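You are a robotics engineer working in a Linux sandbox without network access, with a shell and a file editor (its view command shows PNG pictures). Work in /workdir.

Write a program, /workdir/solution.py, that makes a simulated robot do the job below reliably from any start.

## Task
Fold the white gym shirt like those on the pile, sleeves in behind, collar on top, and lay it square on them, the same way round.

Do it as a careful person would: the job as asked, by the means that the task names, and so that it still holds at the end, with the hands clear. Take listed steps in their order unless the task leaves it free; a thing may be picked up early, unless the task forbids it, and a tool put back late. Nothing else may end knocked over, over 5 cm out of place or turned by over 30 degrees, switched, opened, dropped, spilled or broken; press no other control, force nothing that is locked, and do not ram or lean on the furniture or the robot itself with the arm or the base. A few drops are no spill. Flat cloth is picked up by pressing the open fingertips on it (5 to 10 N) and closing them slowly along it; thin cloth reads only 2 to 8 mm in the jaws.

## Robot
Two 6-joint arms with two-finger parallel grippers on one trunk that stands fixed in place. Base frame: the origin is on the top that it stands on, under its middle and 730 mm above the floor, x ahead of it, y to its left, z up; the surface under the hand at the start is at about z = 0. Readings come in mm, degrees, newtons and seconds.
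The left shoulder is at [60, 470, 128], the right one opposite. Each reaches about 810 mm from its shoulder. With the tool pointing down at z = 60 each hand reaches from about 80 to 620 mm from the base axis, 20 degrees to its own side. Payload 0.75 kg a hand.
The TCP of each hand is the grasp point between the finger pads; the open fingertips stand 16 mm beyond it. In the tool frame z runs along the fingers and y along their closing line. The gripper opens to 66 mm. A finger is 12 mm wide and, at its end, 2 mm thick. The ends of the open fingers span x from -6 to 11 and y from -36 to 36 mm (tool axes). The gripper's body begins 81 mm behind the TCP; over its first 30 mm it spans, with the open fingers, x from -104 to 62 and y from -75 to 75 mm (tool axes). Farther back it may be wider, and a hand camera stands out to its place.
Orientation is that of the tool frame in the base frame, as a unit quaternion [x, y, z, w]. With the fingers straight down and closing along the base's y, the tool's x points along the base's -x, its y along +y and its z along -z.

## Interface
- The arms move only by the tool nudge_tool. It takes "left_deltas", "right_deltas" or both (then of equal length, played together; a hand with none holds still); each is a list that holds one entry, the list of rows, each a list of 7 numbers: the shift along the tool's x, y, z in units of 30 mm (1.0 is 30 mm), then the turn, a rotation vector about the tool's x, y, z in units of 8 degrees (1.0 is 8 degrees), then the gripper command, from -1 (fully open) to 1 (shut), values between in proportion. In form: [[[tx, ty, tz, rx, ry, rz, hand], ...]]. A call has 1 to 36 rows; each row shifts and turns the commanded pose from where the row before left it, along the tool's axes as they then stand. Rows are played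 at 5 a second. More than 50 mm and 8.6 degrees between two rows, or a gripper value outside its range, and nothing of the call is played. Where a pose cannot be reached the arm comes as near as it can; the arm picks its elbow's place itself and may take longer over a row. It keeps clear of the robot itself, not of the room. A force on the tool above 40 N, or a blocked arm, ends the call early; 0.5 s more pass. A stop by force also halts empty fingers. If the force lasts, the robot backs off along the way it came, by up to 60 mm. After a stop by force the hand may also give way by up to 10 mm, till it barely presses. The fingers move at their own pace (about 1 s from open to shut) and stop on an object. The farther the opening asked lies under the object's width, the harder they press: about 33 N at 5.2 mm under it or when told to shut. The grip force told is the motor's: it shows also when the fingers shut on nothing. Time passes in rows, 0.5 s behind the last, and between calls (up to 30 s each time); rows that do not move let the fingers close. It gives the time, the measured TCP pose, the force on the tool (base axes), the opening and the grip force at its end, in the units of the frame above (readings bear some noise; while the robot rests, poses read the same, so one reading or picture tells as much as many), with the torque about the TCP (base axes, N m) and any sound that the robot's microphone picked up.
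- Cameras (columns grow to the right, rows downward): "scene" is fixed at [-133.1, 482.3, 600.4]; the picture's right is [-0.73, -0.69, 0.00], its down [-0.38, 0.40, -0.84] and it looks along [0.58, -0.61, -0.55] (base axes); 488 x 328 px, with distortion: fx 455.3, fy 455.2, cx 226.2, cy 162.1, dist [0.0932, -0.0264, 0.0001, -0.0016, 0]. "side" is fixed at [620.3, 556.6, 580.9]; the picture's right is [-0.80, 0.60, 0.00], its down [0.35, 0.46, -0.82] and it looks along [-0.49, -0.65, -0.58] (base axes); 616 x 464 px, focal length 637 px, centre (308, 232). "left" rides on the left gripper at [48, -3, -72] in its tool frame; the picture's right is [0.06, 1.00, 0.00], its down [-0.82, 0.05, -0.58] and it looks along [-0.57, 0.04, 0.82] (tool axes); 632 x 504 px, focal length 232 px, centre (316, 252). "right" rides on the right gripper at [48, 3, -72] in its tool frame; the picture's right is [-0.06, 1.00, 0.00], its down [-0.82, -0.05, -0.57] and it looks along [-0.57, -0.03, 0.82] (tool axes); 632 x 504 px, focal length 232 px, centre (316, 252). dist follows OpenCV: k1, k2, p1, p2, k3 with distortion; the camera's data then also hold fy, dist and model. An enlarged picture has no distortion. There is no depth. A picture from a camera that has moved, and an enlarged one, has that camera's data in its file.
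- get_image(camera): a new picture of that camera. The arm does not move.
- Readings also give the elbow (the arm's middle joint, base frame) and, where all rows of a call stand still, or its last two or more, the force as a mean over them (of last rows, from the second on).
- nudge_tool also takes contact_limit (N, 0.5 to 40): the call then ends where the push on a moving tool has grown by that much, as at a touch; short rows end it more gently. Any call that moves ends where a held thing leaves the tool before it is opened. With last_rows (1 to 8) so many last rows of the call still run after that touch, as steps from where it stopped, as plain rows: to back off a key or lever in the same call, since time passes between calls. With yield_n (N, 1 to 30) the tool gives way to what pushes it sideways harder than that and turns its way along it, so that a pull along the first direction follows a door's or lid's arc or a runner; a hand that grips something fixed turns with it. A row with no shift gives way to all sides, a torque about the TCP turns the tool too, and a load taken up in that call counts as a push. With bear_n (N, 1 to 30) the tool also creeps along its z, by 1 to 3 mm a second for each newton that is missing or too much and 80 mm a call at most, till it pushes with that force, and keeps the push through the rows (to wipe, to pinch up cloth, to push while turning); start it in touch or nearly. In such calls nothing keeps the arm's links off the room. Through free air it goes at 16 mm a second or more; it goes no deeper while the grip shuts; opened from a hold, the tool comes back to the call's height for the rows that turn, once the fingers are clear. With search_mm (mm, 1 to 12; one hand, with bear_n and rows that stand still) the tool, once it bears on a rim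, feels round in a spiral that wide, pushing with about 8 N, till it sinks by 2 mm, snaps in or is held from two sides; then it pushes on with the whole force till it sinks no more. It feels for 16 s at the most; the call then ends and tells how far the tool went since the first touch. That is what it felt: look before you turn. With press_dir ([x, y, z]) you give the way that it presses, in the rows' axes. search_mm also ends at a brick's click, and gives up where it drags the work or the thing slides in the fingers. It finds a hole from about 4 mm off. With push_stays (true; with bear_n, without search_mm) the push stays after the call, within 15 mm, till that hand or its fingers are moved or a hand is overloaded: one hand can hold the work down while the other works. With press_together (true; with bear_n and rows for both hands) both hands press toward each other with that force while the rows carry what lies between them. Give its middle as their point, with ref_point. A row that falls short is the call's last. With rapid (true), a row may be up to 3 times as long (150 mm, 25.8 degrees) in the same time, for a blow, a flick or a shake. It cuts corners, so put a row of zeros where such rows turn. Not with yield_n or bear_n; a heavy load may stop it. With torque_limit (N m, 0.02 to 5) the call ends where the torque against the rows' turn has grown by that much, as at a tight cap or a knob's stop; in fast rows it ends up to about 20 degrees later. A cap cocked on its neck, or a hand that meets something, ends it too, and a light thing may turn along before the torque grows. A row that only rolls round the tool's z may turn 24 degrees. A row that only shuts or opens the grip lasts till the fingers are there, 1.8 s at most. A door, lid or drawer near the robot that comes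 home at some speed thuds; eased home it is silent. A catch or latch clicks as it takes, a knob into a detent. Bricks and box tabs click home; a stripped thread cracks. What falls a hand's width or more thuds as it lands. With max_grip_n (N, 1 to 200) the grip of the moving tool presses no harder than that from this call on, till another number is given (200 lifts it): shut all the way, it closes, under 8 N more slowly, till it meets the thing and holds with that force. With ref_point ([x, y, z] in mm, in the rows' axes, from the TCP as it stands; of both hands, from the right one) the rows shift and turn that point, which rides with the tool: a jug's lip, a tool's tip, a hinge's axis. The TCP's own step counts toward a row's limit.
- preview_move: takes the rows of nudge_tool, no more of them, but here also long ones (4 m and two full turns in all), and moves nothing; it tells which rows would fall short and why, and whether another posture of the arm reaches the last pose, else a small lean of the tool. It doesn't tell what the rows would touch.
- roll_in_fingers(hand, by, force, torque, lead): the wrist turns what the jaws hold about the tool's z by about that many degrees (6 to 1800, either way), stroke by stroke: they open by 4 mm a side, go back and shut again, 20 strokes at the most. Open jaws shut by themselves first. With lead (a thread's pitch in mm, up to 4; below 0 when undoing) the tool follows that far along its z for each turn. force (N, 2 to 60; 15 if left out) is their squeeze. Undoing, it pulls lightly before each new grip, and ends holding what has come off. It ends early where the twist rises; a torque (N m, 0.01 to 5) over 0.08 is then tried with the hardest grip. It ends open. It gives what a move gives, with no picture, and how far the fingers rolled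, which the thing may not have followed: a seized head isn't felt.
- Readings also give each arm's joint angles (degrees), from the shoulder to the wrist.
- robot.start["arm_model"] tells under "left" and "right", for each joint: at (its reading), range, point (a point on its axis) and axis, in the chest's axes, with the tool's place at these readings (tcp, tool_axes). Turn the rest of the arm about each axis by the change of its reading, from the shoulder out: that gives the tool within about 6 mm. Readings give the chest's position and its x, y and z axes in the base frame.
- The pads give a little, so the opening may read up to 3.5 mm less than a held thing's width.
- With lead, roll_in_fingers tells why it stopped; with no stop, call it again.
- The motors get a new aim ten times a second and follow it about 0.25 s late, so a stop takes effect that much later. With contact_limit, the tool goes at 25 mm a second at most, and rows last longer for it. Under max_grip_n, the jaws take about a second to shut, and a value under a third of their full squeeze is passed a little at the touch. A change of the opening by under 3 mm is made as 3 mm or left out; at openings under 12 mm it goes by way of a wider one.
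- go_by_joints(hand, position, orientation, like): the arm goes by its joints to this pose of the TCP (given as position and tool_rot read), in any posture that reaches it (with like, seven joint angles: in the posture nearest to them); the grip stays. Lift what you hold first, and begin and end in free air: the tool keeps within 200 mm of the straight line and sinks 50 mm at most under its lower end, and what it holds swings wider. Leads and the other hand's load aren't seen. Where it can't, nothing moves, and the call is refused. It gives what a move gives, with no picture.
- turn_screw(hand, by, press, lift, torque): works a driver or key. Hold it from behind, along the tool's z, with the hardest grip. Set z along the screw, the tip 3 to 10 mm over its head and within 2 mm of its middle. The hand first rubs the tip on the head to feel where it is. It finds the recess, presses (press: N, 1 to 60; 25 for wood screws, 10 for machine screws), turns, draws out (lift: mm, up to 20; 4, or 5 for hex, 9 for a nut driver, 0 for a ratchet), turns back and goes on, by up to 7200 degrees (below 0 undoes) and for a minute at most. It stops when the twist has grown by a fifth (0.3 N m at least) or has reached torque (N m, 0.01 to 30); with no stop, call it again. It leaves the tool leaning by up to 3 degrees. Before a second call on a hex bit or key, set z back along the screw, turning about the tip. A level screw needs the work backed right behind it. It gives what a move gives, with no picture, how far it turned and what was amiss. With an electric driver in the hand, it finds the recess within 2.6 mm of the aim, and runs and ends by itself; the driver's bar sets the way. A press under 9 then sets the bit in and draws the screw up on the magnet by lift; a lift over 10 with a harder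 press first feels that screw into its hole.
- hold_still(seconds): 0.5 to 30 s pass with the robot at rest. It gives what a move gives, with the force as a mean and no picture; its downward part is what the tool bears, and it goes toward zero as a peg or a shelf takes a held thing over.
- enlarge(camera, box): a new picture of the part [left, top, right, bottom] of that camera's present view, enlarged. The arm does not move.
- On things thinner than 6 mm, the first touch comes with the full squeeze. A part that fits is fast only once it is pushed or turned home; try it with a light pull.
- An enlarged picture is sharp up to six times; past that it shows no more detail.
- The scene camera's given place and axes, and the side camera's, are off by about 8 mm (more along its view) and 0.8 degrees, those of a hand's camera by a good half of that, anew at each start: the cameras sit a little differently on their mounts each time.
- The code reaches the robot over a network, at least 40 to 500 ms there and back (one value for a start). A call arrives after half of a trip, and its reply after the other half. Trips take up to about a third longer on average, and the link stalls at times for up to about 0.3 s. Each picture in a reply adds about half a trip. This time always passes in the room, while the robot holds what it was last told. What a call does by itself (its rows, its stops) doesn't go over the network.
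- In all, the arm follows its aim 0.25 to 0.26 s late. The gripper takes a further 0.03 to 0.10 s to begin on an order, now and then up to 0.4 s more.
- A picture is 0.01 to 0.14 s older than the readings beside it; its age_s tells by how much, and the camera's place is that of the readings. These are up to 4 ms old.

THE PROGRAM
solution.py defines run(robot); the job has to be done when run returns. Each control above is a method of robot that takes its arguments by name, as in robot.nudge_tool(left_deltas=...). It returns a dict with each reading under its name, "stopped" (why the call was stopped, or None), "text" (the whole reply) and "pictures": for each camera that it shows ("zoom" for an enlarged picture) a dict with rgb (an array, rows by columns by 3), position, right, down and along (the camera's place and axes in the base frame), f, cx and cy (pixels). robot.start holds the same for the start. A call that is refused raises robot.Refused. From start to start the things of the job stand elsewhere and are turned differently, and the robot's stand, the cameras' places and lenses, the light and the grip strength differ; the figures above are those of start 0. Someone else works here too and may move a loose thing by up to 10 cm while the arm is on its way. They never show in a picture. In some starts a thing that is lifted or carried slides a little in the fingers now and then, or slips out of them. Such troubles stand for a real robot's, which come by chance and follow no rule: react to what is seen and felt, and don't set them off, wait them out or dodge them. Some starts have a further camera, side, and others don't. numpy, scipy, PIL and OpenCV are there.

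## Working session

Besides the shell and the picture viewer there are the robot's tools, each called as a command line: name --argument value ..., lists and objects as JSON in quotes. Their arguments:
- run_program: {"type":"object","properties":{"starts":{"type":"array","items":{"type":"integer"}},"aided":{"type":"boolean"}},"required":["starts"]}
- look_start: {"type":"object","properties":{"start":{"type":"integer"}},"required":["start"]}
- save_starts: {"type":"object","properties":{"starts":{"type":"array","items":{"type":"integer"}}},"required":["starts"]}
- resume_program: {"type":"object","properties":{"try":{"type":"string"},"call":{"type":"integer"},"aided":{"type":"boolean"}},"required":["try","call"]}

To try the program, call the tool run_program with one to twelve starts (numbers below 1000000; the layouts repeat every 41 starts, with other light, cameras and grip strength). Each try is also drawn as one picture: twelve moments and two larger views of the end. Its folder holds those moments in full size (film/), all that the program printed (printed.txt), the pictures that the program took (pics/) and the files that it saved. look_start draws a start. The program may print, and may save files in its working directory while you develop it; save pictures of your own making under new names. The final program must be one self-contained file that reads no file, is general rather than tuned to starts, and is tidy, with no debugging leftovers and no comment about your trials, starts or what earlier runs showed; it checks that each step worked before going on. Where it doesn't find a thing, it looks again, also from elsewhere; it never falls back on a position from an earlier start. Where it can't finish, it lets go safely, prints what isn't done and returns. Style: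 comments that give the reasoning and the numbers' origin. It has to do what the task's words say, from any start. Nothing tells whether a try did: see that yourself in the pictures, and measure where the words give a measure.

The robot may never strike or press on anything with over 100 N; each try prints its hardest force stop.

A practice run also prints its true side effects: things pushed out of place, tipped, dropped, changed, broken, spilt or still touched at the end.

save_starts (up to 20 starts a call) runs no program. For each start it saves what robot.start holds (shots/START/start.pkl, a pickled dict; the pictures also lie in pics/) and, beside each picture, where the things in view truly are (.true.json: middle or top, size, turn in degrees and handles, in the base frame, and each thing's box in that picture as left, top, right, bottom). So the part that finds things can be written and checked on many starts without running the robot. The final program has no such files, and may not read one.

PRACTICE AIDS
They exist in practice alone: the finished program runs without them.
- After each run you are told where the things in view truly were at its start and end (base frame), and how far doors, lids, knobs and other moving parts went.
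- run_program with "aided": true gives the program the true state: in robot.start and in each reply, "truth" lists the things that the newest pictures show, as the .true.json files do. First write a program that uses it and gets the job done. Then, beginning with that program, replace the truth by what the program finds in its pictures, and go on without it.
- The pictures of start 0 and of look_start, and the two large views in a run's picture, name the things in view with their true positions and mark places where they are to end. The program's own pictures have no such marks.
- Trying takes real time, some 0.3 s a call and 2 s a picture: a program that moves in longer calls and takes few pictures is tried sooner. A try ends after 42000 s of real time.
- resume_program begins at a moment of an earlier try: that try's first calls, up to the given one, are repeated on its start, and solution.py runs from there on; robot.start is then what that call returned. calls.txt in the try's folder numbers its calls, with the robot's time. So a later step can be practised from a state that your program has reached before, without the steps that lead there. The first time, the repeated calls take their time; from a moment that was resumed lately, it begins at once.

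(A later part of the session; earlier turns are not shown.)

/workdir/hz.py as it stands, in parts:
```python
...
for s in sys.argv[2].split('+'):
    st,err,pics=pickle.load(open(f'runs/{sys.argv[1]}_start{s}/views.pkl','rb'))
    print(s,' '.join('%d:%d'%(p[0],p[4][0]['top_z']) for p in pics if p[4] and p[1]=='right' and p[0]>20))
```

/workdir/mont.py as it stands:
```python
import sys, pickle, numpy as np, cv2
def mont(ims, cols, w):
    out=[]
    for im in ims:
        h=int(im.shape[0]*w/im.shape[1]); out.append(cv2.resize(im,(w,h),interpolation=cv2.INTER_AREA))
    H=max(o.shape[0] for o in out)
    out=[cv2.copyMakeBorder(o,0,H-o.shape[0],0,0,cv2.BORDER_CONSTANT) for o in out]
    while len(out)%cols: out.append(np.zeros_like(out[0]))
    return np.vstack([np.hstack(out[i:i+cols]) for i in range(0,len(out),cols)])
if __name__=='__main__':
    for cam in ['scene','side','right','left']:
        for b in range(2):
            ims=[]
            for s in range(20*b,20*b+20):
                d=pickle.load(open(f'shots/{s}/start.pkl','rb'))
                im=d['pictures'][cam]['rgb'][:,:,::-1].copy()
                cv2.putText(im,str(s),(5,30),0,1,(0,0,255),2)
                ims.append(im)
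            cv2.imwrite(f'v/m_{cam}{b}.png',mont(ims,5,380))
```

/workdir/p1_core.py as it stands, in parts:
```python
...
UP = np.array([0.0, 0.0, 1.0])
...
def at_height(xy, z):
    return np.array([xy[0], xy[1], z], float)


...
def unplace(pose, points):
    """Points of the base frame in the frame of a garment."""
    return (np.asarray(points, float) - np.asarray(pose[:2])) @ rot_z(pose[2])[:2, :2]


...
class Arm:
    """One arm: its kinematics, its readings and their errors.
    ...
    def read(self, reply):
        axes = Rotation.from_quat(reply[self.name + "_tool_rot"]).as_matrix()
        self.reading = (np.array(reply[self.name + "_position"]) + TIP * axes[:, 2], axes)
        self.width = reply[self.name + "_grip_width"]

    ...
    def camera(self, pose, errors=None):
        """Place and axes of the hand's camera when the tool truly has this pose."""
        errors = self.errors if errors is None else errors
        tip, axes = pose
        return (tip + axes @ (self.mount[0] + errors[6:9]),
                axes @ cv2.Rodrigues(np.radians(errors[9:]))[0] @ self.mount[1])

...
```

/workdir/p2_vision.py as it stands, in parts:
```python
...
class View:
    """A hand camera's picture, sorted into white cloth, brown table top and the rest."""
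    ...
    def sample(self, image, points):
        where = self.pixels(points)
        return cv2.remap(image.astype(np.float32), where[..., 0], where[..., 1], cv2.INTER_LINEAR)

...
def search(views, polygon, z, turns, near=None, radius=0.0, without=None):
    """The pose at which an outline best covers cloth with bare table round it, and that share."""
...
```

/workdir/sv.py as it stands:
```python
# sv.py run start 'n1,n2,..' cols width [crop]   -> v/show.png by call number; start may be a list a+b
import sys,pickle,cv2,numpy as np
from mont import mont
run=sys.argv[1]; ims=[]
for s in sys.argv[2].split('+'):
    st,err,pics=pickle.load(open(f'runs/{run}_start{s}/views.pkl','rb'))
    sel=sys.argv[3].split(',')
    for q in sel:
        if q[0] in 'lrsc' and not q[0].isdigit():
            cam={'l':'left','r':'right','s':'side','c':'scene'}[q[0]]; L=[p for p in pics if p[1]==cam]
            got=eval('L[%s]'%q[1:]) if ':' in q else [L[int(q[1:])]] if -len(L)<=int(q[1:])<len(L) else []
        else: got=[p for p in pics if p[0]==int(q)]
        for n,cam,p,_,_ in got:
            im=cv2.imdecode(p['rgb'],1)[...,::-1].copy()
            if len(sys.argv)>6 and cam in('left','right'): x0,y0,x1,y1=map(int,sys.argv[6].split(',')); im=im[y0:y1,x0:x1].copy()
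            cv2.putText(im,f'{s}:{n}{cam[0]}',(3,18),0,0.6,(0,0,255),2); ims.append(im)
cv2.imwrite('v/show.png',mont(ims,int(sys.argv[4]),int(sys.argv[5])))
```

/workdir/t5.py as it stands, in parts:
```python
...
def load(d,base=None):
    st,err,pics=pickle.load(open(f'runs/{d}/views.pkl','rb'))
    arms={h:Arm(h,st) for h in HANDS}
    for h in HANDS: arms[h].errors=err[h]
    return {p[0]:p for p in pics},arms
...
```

View /workdir/v/show.png

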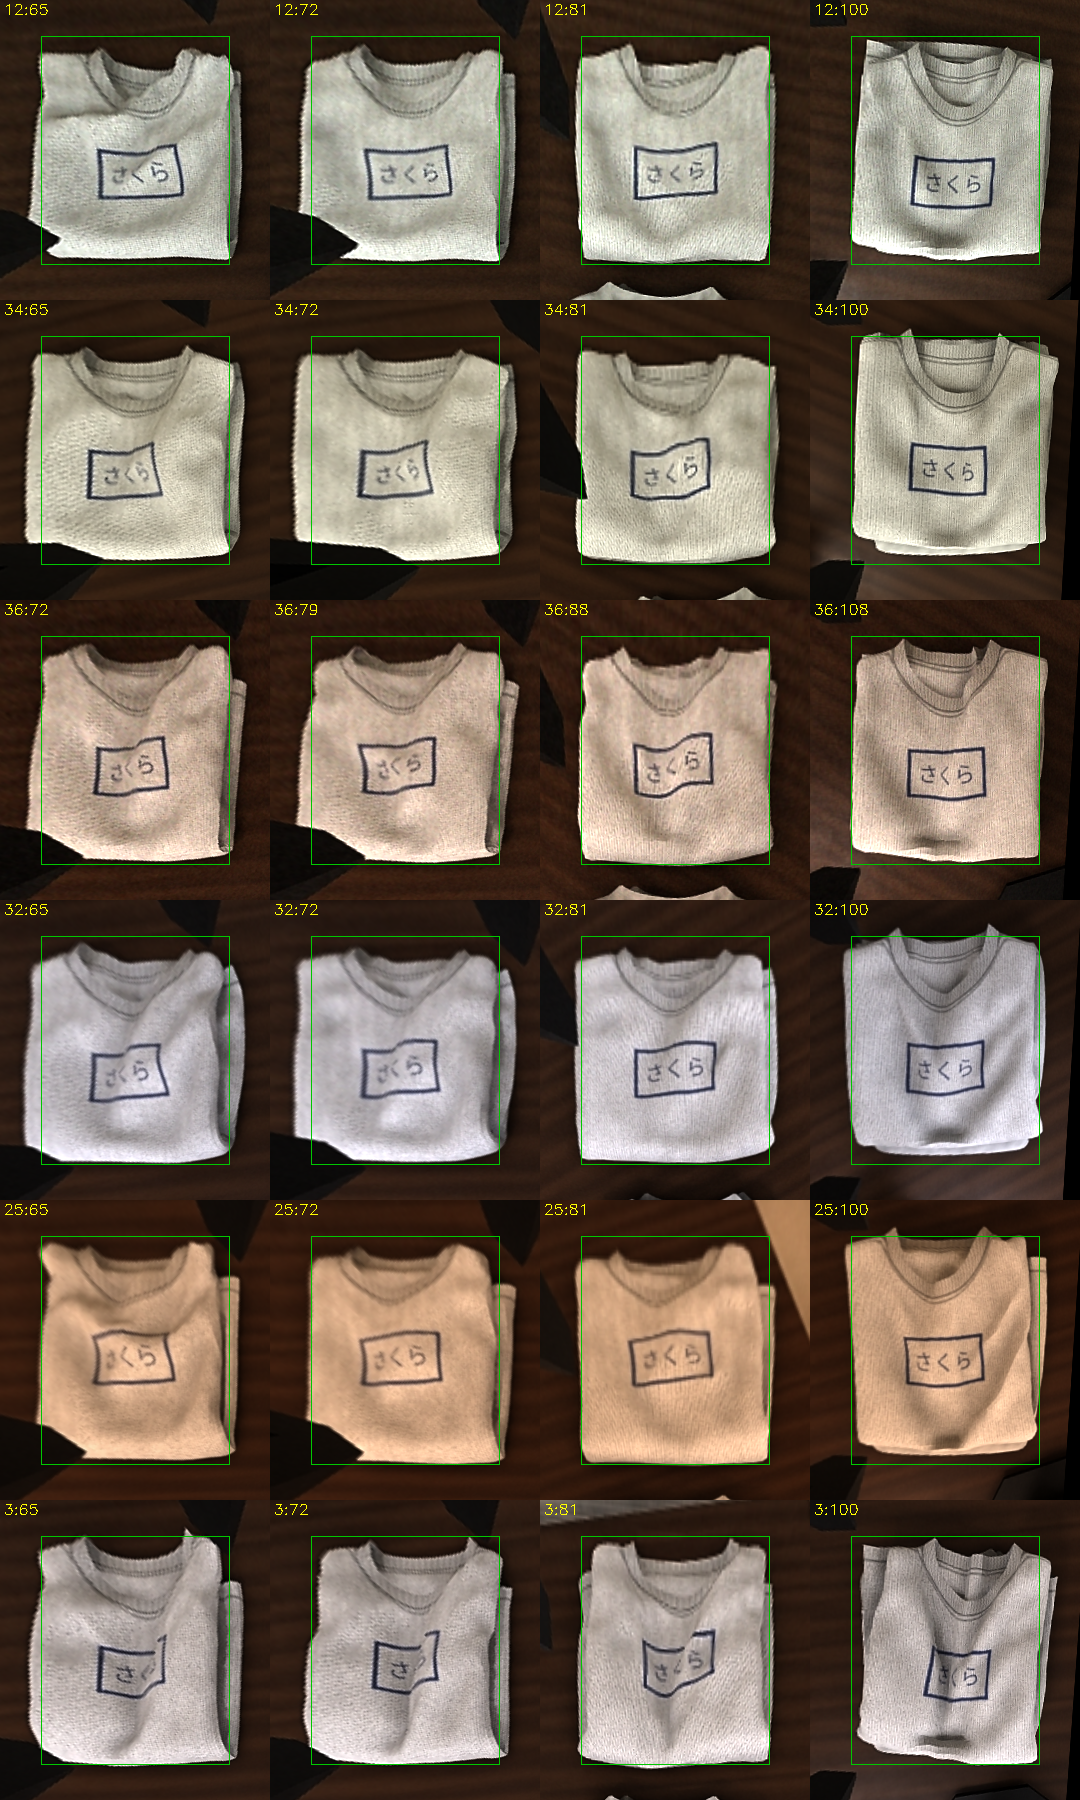

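```bash
cd /workdir && sed -n 234,262p runs/022_start1/log.txt | cut -c1-170; for s in 24 3 30 13 20 36 32 34 5 12 25; do echo "== $s"; grep -E "^R (beside|down|end)|^given|hover right|^nearest|shove" runs/022_start$s/log.txt | tail -n +4 | sed -e 's/corners/c/' -e 's/  */ /g' -e 's/\([0-9]\.[0-9]\)[0-9]*/\1/g' | grep -v "R down" | tr '\n' '|' | cut -c1-760; echo; done
```

```text
R beside shirt c [230. -11.] 12.0 corners [[326, 90, 11], [139, 89, 15], [131, -95, 21], [329, -115, 10]] top 37.0 neck [341. -36.] 2.0
R beside pile 31.0 [-9. -2.] turn 0.8
R beside pile 10.0 [17. -6.] turn -0.2
  #96 nudge_tool rows=13 {} t=170.1 (+3.8) wall=3217
      r tip [ 511.6 -379.4   86.5] err [-5.1 -1.3  9.4] rot [ 0.1 -0.9 -0.3] F [-6.6 -0.7 -0.4] w 42.4
  #97 pic right [[675, -304, 9], [693, -391, 11], [579, -401, 6], [631, -404, 17]] [713.0, -368.0, 2.0] 37.0
   hover right [ 0.5 -9.2] 0.78
  #98 nudge_tool rows=3 {} t=171.9 (+1.8) wall=3225
      r tip [ 521.2 -377.5   25.9] err [5.9 0.9 3.9] rot [ 0.1 -0.6  0.3] F [ 1.5 -0.3  2.4] w 42.4
  #99 nudge_tool rows=5 {'bear_n': 7.0} t=173.6 (+1.7) wall=3263
      r tip [ 522.9 -377.1   13.5] err [  1.8   0.4 -12.5] rot [ 0.1 -0.6  0. ] F [ 1.1 -0.1  5.6] w 42.3
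  #100 nudge_tool rows=6 {'bear_n': 7.0} t=175.6 (+2.0) wall=3342
      r tip [ 540.3 -373.6    4.5] err [-3.1 -0.8 -9. ] rot [-0.1  0.1  0. ] F [-6.2 -2.6 11.2] w 4.0
PINCH 0 42.0 {'right': 4.0}
  #101 pic right [[675, -304, 9], [693, -391, 10], [581, -401, 6], [632, -404, 17]] [713.0, -367.0, 2.0] 37.0
  #102 nudge_tool rows=3 {} t=177.2 (+1.6) wall=3404
      r tip [ 529.  -374.9   43.1] err [ -3.   -1.1 -26.6] rot [-0.5  2.9 -0.5] F [ 0.8 -0.3 -2.4] w 3.9
  #103 preview_move rows=2 {} t=0.0 (+-177.2) wall=3410
nearest -103.35125498480299 15 0
  #104 nudge_tool rows=12 {} t=180.6 (+3.4) wall=3486
      r tip [ 327.  -424.2   75.8] err [ 5.9 -0.9  7.5] rot [ 0.4 -2.4  0.5] F [4.6 0.6 0.1] w 3.8
  #105 pic right [[472, -359, 14], [491, -423, 19], [385, -444, 55], [435, -450, 60]] [502.0, -414.0, 21.0] 91.0
given 44 [37.  38.5 40.1]
R pull shirt c [27. -8.] 52.0 corners [[119, 87, 3], [-56, 82, 68], [-69, -91, 56], [124, -103, 33]] top 91.0 neck [125. -32.] 21.0
R pull pile 31.0 [-47.  -5.] turn 3.8
R pull pile 10.0 [-16. -11.] turn 3.8
  #106 preview_move rows=2 {} t=0.0 (+-180.6) wall=3505
nearest -126.81683431895006 15 0
  #107 nudge_tool rows=3 {} t=182.5 (+1.9) wall=3546
== 24
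shove 122.2 101.6 30 10 1|R beside shirt c [250. 19.] 12.0 c [[143, 104, 15], [169, -76, 20], [368, -58, 7], [344, 128, 5]] top 42.0 neck [363. 42.] 2.0|R beside pile 31.0 [-2. 8.] turn 1.6|R beside pile 10.0 [10. -2.] turn -0.4| hover right [-0.6 -7.8] 0.7|nearest -107.5 30 0|given 88 [0.1 1.4 2.4]|nearest -94.0 30 0|given 85 [1.2 2.6 3.5]|nearest -95.2 30 0|shove -114.8 -102.6 30 20 1|R end shirt c [6. 2.] 57.0 c [[-85, 90, 52], [-83, -78, 70], [94, -96, 38], [106, 88, 43]] top 97.0 neck [102. -2.] 48.0|R end pile 31.0 [-5. 10.] turn -0.4|R end pile 10.0 [ 1. -2.] turn -1.4|

== 3
R beside shirt c [254. -0.] 13.0 c [[164, 92, 23], [168, -98, 7], [369, -87, 13], [340, 101, 11]] top 42.0 neck [373. -3.] 2.0|R beside pile 31.0 [7. 2.] turn 0.9|R beside pile 10.0 [ 19. -12.] turn -1.1| hover right [-3.4 -8.4] 0.8|nearest -107.5 15 0|given 85 [1.1 2.6 3.6]|nearest -95.0 15 0|given 77 [0.9 2.5 3.6]|nearest -95.0 15 0|R end shirt c [-2. -7.] 56.0 c [[-76, 92, 51], [-98, -90, 61], [87, -111, 43], [114, 85, 54]] top 84.0 neck [105. -25.] 56.0|R end pile 31.0 [7. 2.] turn 0.9|R end pile 10.0 [ 19. -12.] turn -1.1|

== 30
R beside shirt c [254. -7.] 11.0 c [[158, 89, 10], [151, -96, 9], [360, -106, 17], [360, 83, 9]] top 33.0 neck [366. -3.] 2.0|R beside pile 31.0 [-4. -1.] turn 0.3|R beside pile 10.0 [ 3. -5.] turn -2.7| hover right [-4.5 -8.3] 0.7|nearest -105.7 30 0|given 85 [-1.1 -0.1 0.9]|nearest -90.7 30 0|given 84 [0.2 1.7 2.5]|nearest -92.4 30 0|R end shirt c [-2. -5.] 54.0 c [[-94, 85, 66], [-99, -92, 53], [97, -106, 37], [105, 72, 54]] top 87.0 neck [98. -2.] 49.0|R end pile 31.0 [-4. -1.] turn 0.3|R end pile 10.0 [ 3. -5.] turn -2.7|

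== 13
R beside shirt c [247. -6.] 12.0 c [[156, 88, 14], [153, -96, 19], [353, -107, 11], [340, 101, 10]] top 41.0 neck [356. -23.] 2.0|R beside pile 31.0 [-0. 2.] turn 0.8|R beside pile 10.0 [ 11. -11.] turn -2.2| hover right [-1.5 -7.4] 0.8|nearest -102.8 15 0|given 86 [0.8 2.4 3.5]|nearest -90.2 15 0|given 81 [0.6 2.4 3.5]|nearest -90.2 15 0|R end shirt c [ 3. -2.] 55.0 c [[-89, 86, 48], [-91, -90, 52], [106, -89, 43], [99, 108, 46]] top 84.0 neck [101. -29.] 61.0|R end pile 31.0 [-0. 3.] turn 0.8|R end pile 10.0 [ 11. -11.] turn -2.2|

== 20
R beside shirt c [240. -2.] 11.0 c [[335, 99, 8], [145, 84, 33], [148, -94, 24], [363, -84, 14]] top 41.0 neck [356. 2.] 2.0|R beside pile 31.0 [-7. 0.] turn 0.9|R beside pile 10.0 [ 7. -1.] turn -2.1| hover right [-2.7 -0.7] 0.9|nearest -106.3 0 0|given 0 |nearest -91.3 0 0|given 0 |nearest -91.3 0 0|R end shirt c [1. 2.] 54.0 c [[93, 96, 60], [-100, 88, 64], [-88, -90, 58], [113, -85, 60]] top 77.0 neck [109. 4.] 37.0|R end pile 31.0 [-15. -0.] turn 0.9|R end pile 10.0 [ 6. -1.] turn -2.1|

== 36
 hover right [-5. -2.8] 1.0|R beside shirt c [237. 5.] 12.0 c [[336, 102, 2], [139, 98, 12], [147, -87, 28], [344, -82, 12]] top 38.0 neck [348. 13.] 2.0|R beside pile 31.0 [-4. 2.] turn 0.7|R beside pile 10.0 [ 4. -8.] turn -1.3| hover right [ 3.3 -8.4] 0.7|nearest -105.4 30 0|given 56 [-0.1 0.8 1.6]|nearest -91.2 30 0|given 81 [1.3 2.7 3.8]|nearest -93.1 30 0|R end shirt c [-11. -3.] 54.0 c [[95, 90, 48], [-105, 89, 51], [-106, -89, 55], [87, -102, 44]] top 79.0 neck [95. -6.] 47.0|R end pile 31.0 [-5. 2.] turn 0.7|R end pile 10.0 [ 4. -8.] turn -1.3|

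== 32
R beside shirt c [243. 6.] 12.0 c [[148, 100, 22], [154, -85, 21], [341, -95, 8], [349, 96, 2]] top 39.0 neck [352. 3.] 8.0|R beside pile 31.0 [-4. -2.] turn 0.4|R beside pile 10.0 [ 3. -7.] turn -1.6| hover right [-2. -0.4] 0.9|nearest -107.0 -12 0|given 22 [-3. 1.1 1.2]|nearest -93.1 0 0|given 72 [-2.1 0. 1.7]|nearest -92.0 0 0|R end shirt c [ 2. -2.] 55.0 c [[-97, 84, 53], [-87, -93, 60], [112, -94, 36], [111, 91, 44]] top 81.0 neck [107. -2.] 49.0|R end pile 31.0 [-4. -2.] turn 0.4|R end pile 10.0 [ 3. -7.] turn -1.6|

== 34
R beside shirt c [250. 15.] 12.0 c [[352, 112, 9], [162, 119, 21], [154, -76, 27], [346, -92, 9]] top 37.0 neck [356. 13.] 8.0|R beside pile 31.0 [-0. 2.] turn 1.3|R beside pile 10.0 [11. -4.] turn -1.7| hover right [-0.5 -2. ] 0.8|nearest -103.8 30 0|given 77 [0.2 1.3 2.5]|nearest -90.0 30 0|given 78 [1.2 2.6 3.5]|nearest -91.4 30 0|R end shirt c [ 8. -6.] 54.0 c [[116, 88, 51], [-84, 94, 53], [-90, -96, 54], [114, -104, 31]] top 80.0 neck [109. -4.] 49.0|R end pile 31.0 [-0. 2.] turn 1.3|R end pile 10.0 [11. -4.] turn -1.7|

== 5
R beside shirt c [250. 6.] 12.0 c [[158, 95, 16], [152, -90, 5], [362, -82, 6], [348, 109, 7]] top 48.0 neck [366. 13.] 2.0|R beside pile 31.0 [-0. 5.] turn 0.6|R beside pile 10.0 [10. -8.] turn -1.4| hover right [ -1.7 -10.6] 0.7|nearest -106.9 30 0|given 87 [2.5 3.7 4.8]|nearest -95.6 30 0|given 79 [3.1 4.6 5.7]|nearest -96.5 30 0|R end shirt c [-9. -8.] 54.0 c [[-90, 90, 58], [-119, -83, 51], [83, -115, 62], [104, 69, 65]] top 83.0 neck [104. -24.] 43.0|R end pile 31.0 [-0. 5.] turn 0.6|R end pile 10.0 [10. -8.] turn -1.4|

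== 12
R beside shirt c [232. -1.] 11.0 c [[329, 106, 5], [132, 84, 10], [139, -100, 16], [345, -90, 18]] top 38.0 neck [337. 3.] 9.0|R beside pile 31.0 [-10. -0.] turn 0.4|R beside pile 10.0 [ 4. -3.] turn -1.6| hover right [ 2.5 -10.3] 0.7|nearest -103.7 30 0|given 89 [0.5 2. 3.3]|nearest -90.7 30 0|given 86 [1.3 3.3 4.5]|nearest -92.1 30 0|R end shirt c [-17. -7.] 54.0 c [[104, 79, 45], [-99, 84, 63], [-108, -93, 65], [87, -109, 42]] top 81.0 neck [ 80. -18.] 48.0|R end pile 31.0 [-10. -0.] turn 0.4|R end pile 10.0 [ 4. -3.] turn -1.6|

== 25
R beside shirt c [250. -2.] 11.0 c [[157, 93, 17], [152, -93, 5], [329, -110, 6], [358, 94, 6]] top 33.0 neck [365. 0.] 2.0|R beside pile 31.0 [-5. 2.] turn 0.8|R beside pile 10.0 [ 3. -4.] turn -2.2| hover right [-2.1 -6.3] 0.7|nearest -106.9 30 0|given 75 [2.9 4.2 5.1]|nearest -96.2 30 0|given 77 [4.2 5.7 6.5]|nearest -97.7 30 0|R end shirt c [1. 1.] 54.0 c [[-96, 86, 60], [-92, -89, 49], [91, -101, 44], [96, 101, 55]] top 79.0 neck [112. 8.] 38.0|R end pile 31.0 [-5. 2.] turn 0.8|R end pile 10.0 [ 3. -4.] turn -2.2|
```

```bash
cd /workdir && cat > t7.py <<'EOF'
import sys,pickle,re,glob
exec(''.join(open(f).read() for f in ('p1_core.py','p2_vision.py')))
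np.set_printoptions(precision=0,suppress=True,linewidth=200)
for d in sorted(glob.glob(f'runs/{sys.argv[1]}_start*')):
    st,err,pics=pickle.load(open(f'{d}/views.pkl','rb'))
    L=open(f'{d}/log.txt').read().split('\n')
    k=[i for i,l in enumerate(L) if l.startswith('R beside shirt')]
    if not k: continue
    k=k[0]
    n=[int(re.match(r'\s+#(\d+)',l)[1]) for l in L[k:] if 'pic right' in l][0]
    _,_,p,J,T=[q for q in pics if q[0]==n][0]
    c=unplace(J['pose'],np.array(T[0]['corners'])[:,:2]); c=c[np.lexsort((c[:,1]>0,c[:,0]>0))]
    hv=np.array(re.search(r'\[(.*)\]',[l for l in L[k:] if 'hover' in l][0])[1].split(),float)
    j=[i for i,l in enumerate(L) if l.startswith('PINCH') and i>k][-1]
    tip=np.array(re.search(r'tip \[([^\]]*)\]',L[j-1])[1].split(),float)
    e=[l for l in L if l.startswith('R end shirt')][0]; ec=np.array(eval(re.search(r'corners (\[\[.*\]\])',e)[1])); ec=ec[np.lexsort((ec[:,1]>0,ec[:,0]>0))]
    print(d[-7:],'pk',J['package'],'corners',c.ravel(),'mid',c[:2,1].mean().round(),c[2:,1].mean().round(),'centre',unplace(J['pose'],T[0]['centre'][:2]),'hover',unplace((0,0,J['pose'][2]),hv),'tip',unplace(J['pose'],tip[:2]),'end v',ec[:2,1].mean(),ec[2:,1].mean())
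EOF
python3 t7.py 022; python3 sv.py 022 3+30+5+20 'r-6,r-5,r-4' 3 2>&1 | tail -1
```

```text
_start1 pk [209. 194.] corners [-110.  -95. -106.   89.   89. -110.   81.   95.] mid -3.0 -8.0 centre [-13.  -8.] hover [-1. -9.] tip [-71.  -0.] end v -2.0 -14.0
start12 pk [210. 198.] corners [-112.  -91. -108.   93.   93.  -94.   90.  103.] mid 1.0 4.0 centre [-13.   2.] hover [  0. -11.] tip [-68.   4.] end v -4.5 -15.0
start13 pk [208. 191.] corners [-96. -89. -96.  94. 105. -98.  88. 110.] mid 2.0 6.0 centre [-3.  2.] hover [-0. -8.] tip [-68.   6.] end v -2.0 9.5
start20 pk [215. 200.] corners [-109.  -85. -104.   92.  106.  -86.   86.   98.] mid 3.0 6.0 centre [-14.   2.] hover [-3. -0.] tip [-78.   3.] end v -1.0 5.5
start24 pk [217. 193.] corners [ -94.  -79. -108.  102.  106.  -72.   93.  115.] mid 12.0 21.0 centre [-7. 11.] hover [ 1. -8.] tip [-69.   4.] end v 6.0 -4.0
start25 pk [216. 196.] corners [-104.  -91. -108.   96.   74.  -99.   93.  107.] mid 2.0 4.0 centre [-10.   5.] hover [ 0. -7.] tip [-79.   3.] end v -1.5 0.0
_start3 pk [217. 197.] corners [-93. -90. -93. 100. 108. -83.  83. 105.] mid 5.0 11.0 centre [-5.  6.] hover [-2. -9.] tip [-77.   0.] end v 1.0 -13.0
start30 pk [214. 198.] corners [-113.  -95. -109.   90.   96. -102.   93.   87.] mid -3.0 -8.0 centre [-12.  -5.] hover [-1. -9.] tip [-69.   3.] end v -3.5 -17.0
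start32 pk [216. 203.] corners [-100.  -96. -112.   89.   87. -100.   89.   92.] mid -3.0 -4.0 centre [-14.  -1.] hover [-1. -1.] tip [-83.  -2.] end v -4.5 -1.5
start34 pk [210. 202.] corners [ -94.  -95. -100.  100.   98.  -97.   90.  107.] mid 3.0 5.0 centre [-5.  3.] hover [-1. -2.] tip [-78.   5.] end v -1.0 -8.0
start36 pk [213. 195.] corners [-105.  -90. -108.   96.   93.  -89.   88.   95.] mid 3.0 3.0 centre [-12.   1.] hover [-1. -9.] tip [-73.   1.] end v 0.0 -6.0
_start5 pk [216. 198.] corners [-104.  -88.  -99.   97.  107.  -77.   91.  113.] mid 5.0 18.0 centre [-6.  9.] hover [ -0. -11.] tip [-78.   2.] end v 3.5 -23.0
IndexError: list index out of range
```

View /workdir/v/show.png

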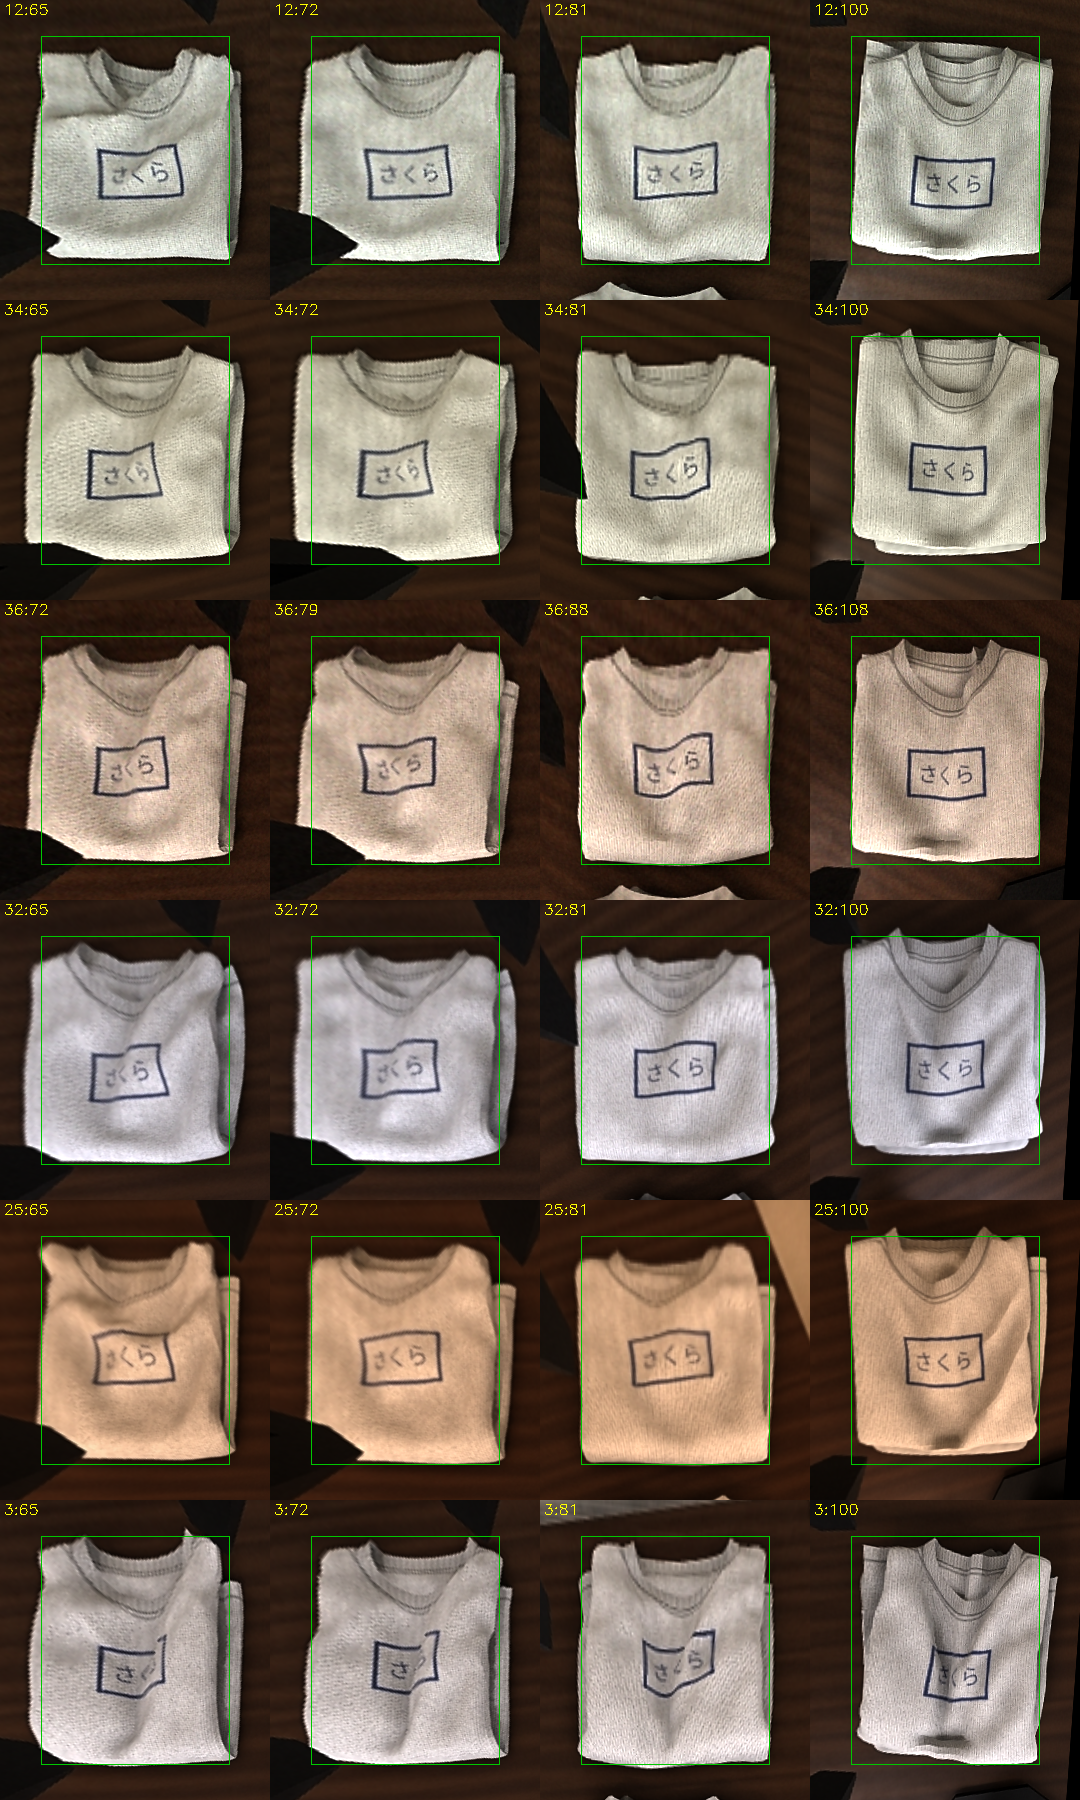

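```bash
cd /workdir && cat > ob.py <<'EOF'
# ob.py RUN a+b cols : oblique final views (left hand's last picture), cropped about the pile
import sys,pickle
exec(''.join(open(f).read() for f in ('p1_core.py','p2_vision.py')))
from mont import mont
ims=[]
for s in sys.argv[2].split('+'):
    st,err,pics=pickle.load(open(f'runs/{sys.argv[1]}_start{s}/views.pkl','rb'))
    arm=Arm('left',st); arm.errors=err['left']
    n,cam,p,J,T=[q for q in pics if q[1]=='left'][-1]
    rgb=cv2.imdecode(p['rgb'],1); v=View(dict(p,rgb=rgb),arm); pos=v.camera()[0]; c=at_height(J['pile'],40)
    a=(c-pos)/np.linalg.norm(c-pos); r=np.cross(a,UP); r/=np.linalg.norm(r); d=np.cross(a,r)
    g=np.meshgrid(np.arange(-170,170,.8),np.arange(-100,100,.8))
    im=v.sample(rgb,c+g[0][...,None]*r+g[1][...,None]*d); im=np.clip(im*235/np.percentile(im,97),0,255).astype(np.uint8)[...,::-1].copy()
    cv2.putText(im,s,(3,14),0,0.5,(0,255,255),1); ims.append(im)
k=int(sys.argv[3]); ims+=[ims[0]*0]*(-len(ims)%k)
cv2.imwrite('v/show.png',np.vstack([np.hstack(ims[i:i+k]) for i in range(0,len(ims),k)]))
EOF
python3 ob.py 022 1+24+3+30+13+20+36+32+34+5+12+25 3; ls runs/022_start12 runs/022_start12/film
```

```text
runs/022_start12:
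calls.txt
film
film.png
log.txt
pics
printed.txt
solution.py
views.pkl

runs/022_start12/film:
00_0s.png
01_11s.png
02_28s.png
03_43s.png
04_56s.png
05_67s.png
06_78s.png
07_91s.png
08_104s.png
09_117s.png
10_134s.png
11_151s.png
```

View /workdir/v/show.png

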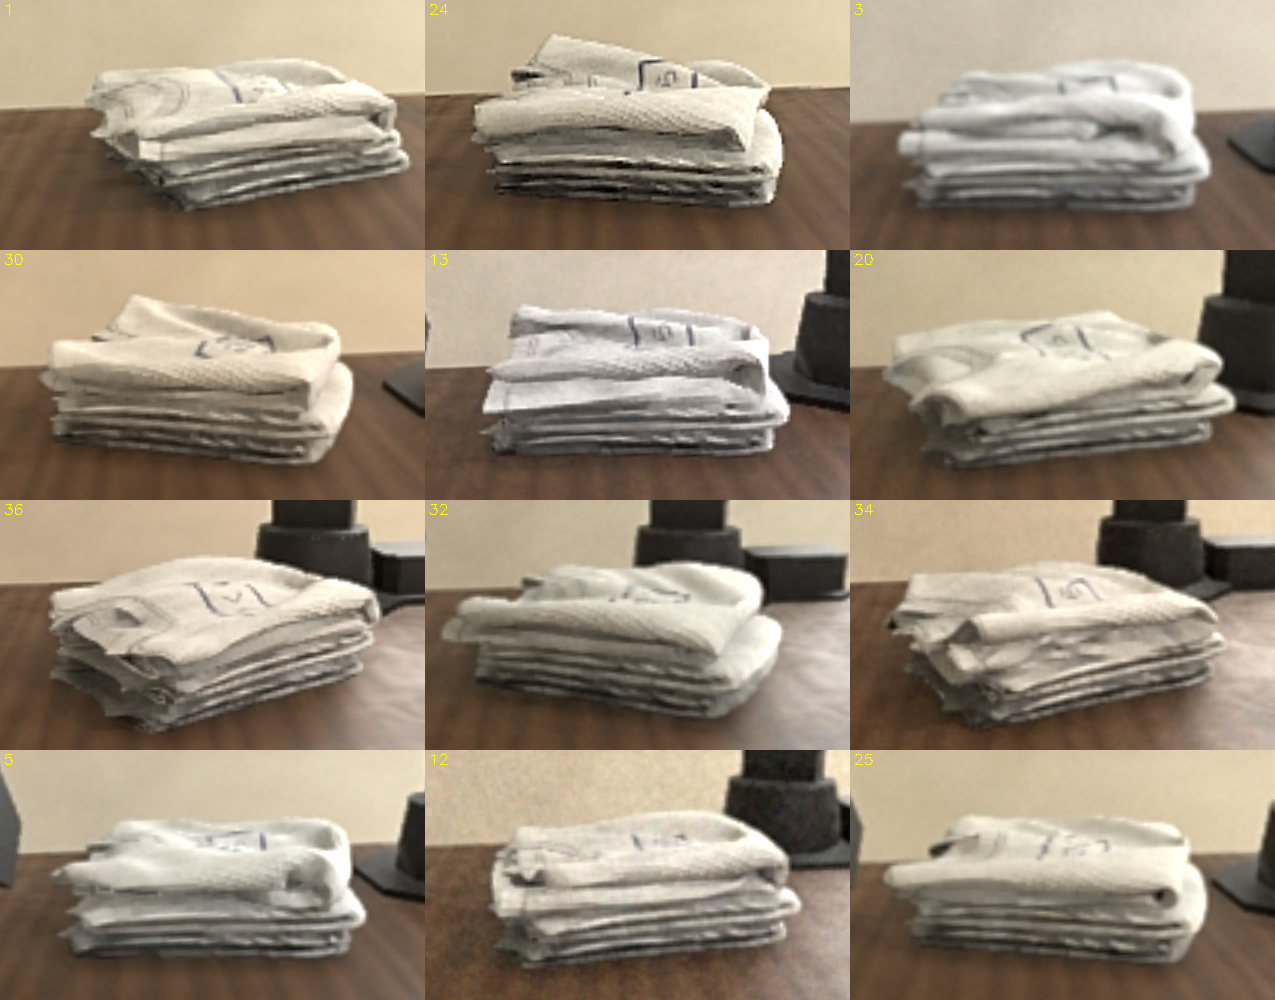

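View /workdir/runs/022_start12/film.png

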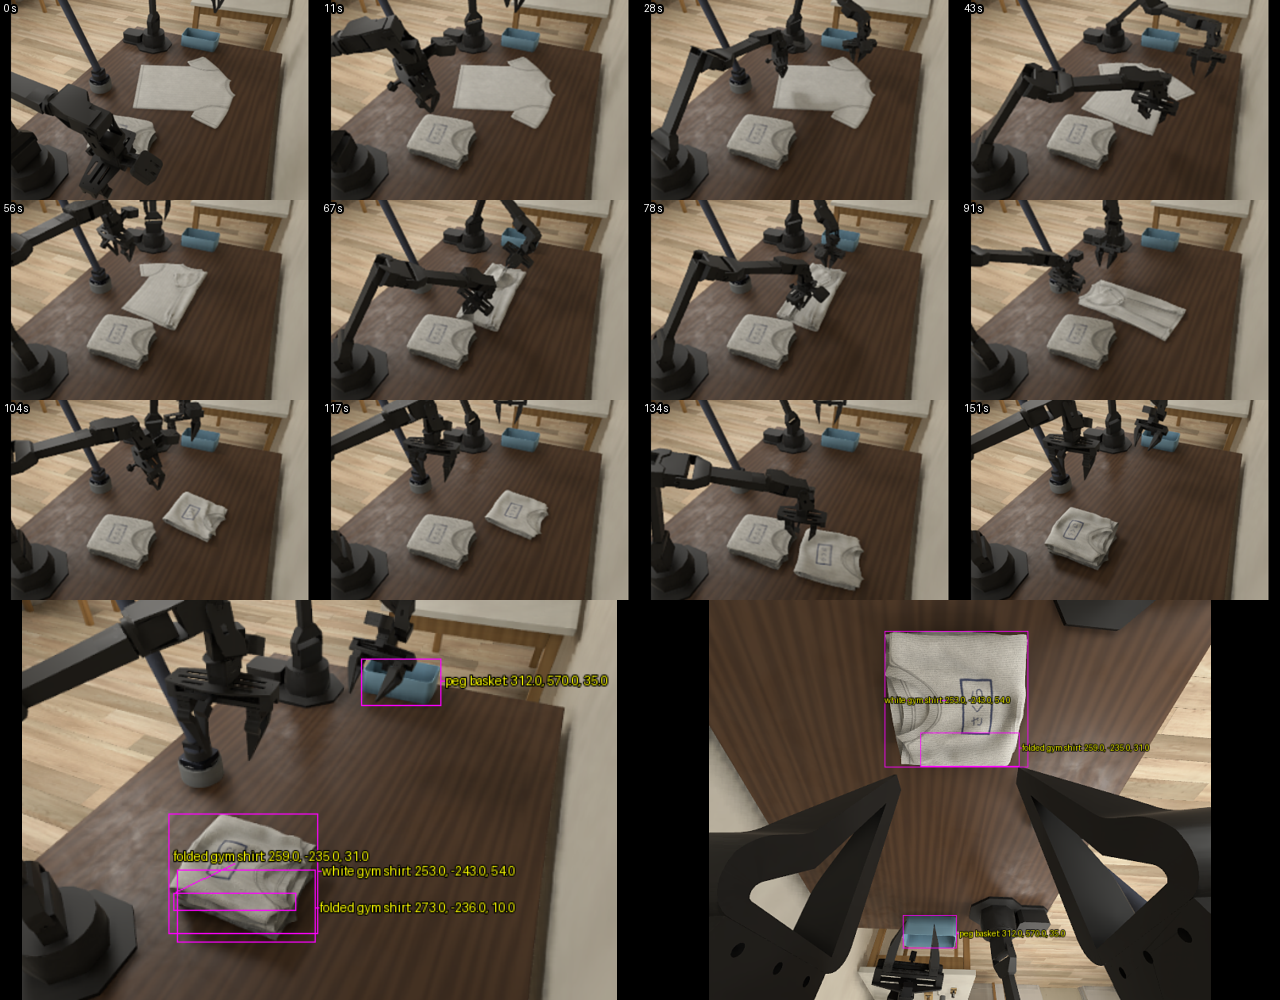

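```bash
cd /workdir && python3 rv.py 022 12+3+20+1+24+34 'l6@2b,r6@2b,l8@4b,l10@6b' 4 | tail -1; for s in 12 3 20 1 24 34 30 13; do grep -E "^(slide|measure|survey)" runs/022_start$s/log.txt | head -3 | cut -c1-210; done
```

```text
survey [155.7  89.3  20.7] [ 267.3 -235.2    9.7] [219.8 179.4] far 756.0
slide [155.7  89.3  20.7] -> [ 340. -104.   90.] {'left': array([375., 130.]), 'right': array([ 35., -20.])} 18
measure [ 340. -104.   90.    0.    0.    0.    0.    0.    0.] -> [ 337.3 -103.1   88.5    0.     0.     0.     0.     0.     0. ] borne 0.66
survey [153.4 -12.8   6.5] [ 320.2 -445.2   -7.7] [220.9 179.2] far 744.0
slide [153.4 -12.8   6.5] -> [ 340. -112.   90.] {'left': array([375., 130.]), 'right': array([ 35., -10.])} 21
measure [ 340. -112.   90.    0.    0.    0.    0.    0.    0.] -> [ 339.6 -115.9   88.3    0.     0.     0.     0.     0.     0. ] borne 0.74
survey [116.2  72.4  -2.3] [ 281.1 -376.1   12. ] [220.2 179.3] far 808.0
slide [116.2  72.4  -2.3] -> [ 340. -112.   90.] {'left': array([375., 130.]), 'right': array([ 45., -30.])} 24
measure [ 340. -112.   90.    0.    0.    0.    0.    0.    0.] -> [ 337.7 -113.8   88.4    0.     0.     0.     0.     0.     0. ] borne 0.78
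survey [189.1  -0.2   9.8] [ 403.1 -401.8   14.3] [219.6 182.6] far 752.0
slide [189.1  -0.2   9.8] -> [ 340. -112.   90.] {'left': array([375., 130.]), 'right': array([ 35., -10.])} 21
measure [ 340. -112.   90.    0.    0.    0.    0.    0.    0.] -> [ 338.2 -113.6   88.2    0.     0.     0.     0.     0.     0. ] borne 0.80
survey [123.2 162.  -12.6] [ 430.5 -309.2  -12.5] [224.5 177.6] far 800.0
slide [123.2 162.  -12.6] -> [ 340. -112.   90.] {'left': array([375., 130.]), 'right': array([ 65., -50.])} 26
measure [ 340. -112.   90.    0.    0.    0.    0.    0.    0.] -> [ 333.3 -112.1   88.2    0.     0.     0.     0.     0.     0. ] borne 0.83
survey [146.5 133.1  -2.2] [ 211.9 -169.5   22.6] [219.7 181.5] far 800.0
slide [146.5 133.1  -2.2] -> [356. -56.  85.] {'left': array([375., 130.]), 'right': array([ 35., -60.])} 22
measure [356. -56.  85.   0.   0.   0.   0.   0.   0.] -> [350.4 -53.3  83.5   0.    0.    0.    0.    0.    0. ] borne 0.93
survey [94.5 98.9  2.2] [ 340.5 -441.7  -21.2] [222.  177.5] far 756.0
slide [94.5 98.9  2.2] -> [ 340. -112.   90.] {'left': array([375., 130.]), 'right': array([ 65., -50.])} 22
measure [ 340. -112.   90.    0.    0.    0.    0.    0.    0.] -> [ 334.5 -112.4   89.2    0.     0.     0.     0.     0.     0. ] borne 1.00
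survey [142.   48.6   5.7] [ 294.1 -389.9   -6.9] [220.5 177.8] far 796.0
slide [142.   48.6   5.7] -> [ 340. -112.   90.] {'left': array([375., 130.]), 'right': array([ 35., -10.])} 22
measure [ 340. -112.   90.    0.    0.    0.    0.    0.    0.] -> [ 336.1 -113.9   88.4    0.     0.     0.     0.     0.     0. ] borne 0.99
```

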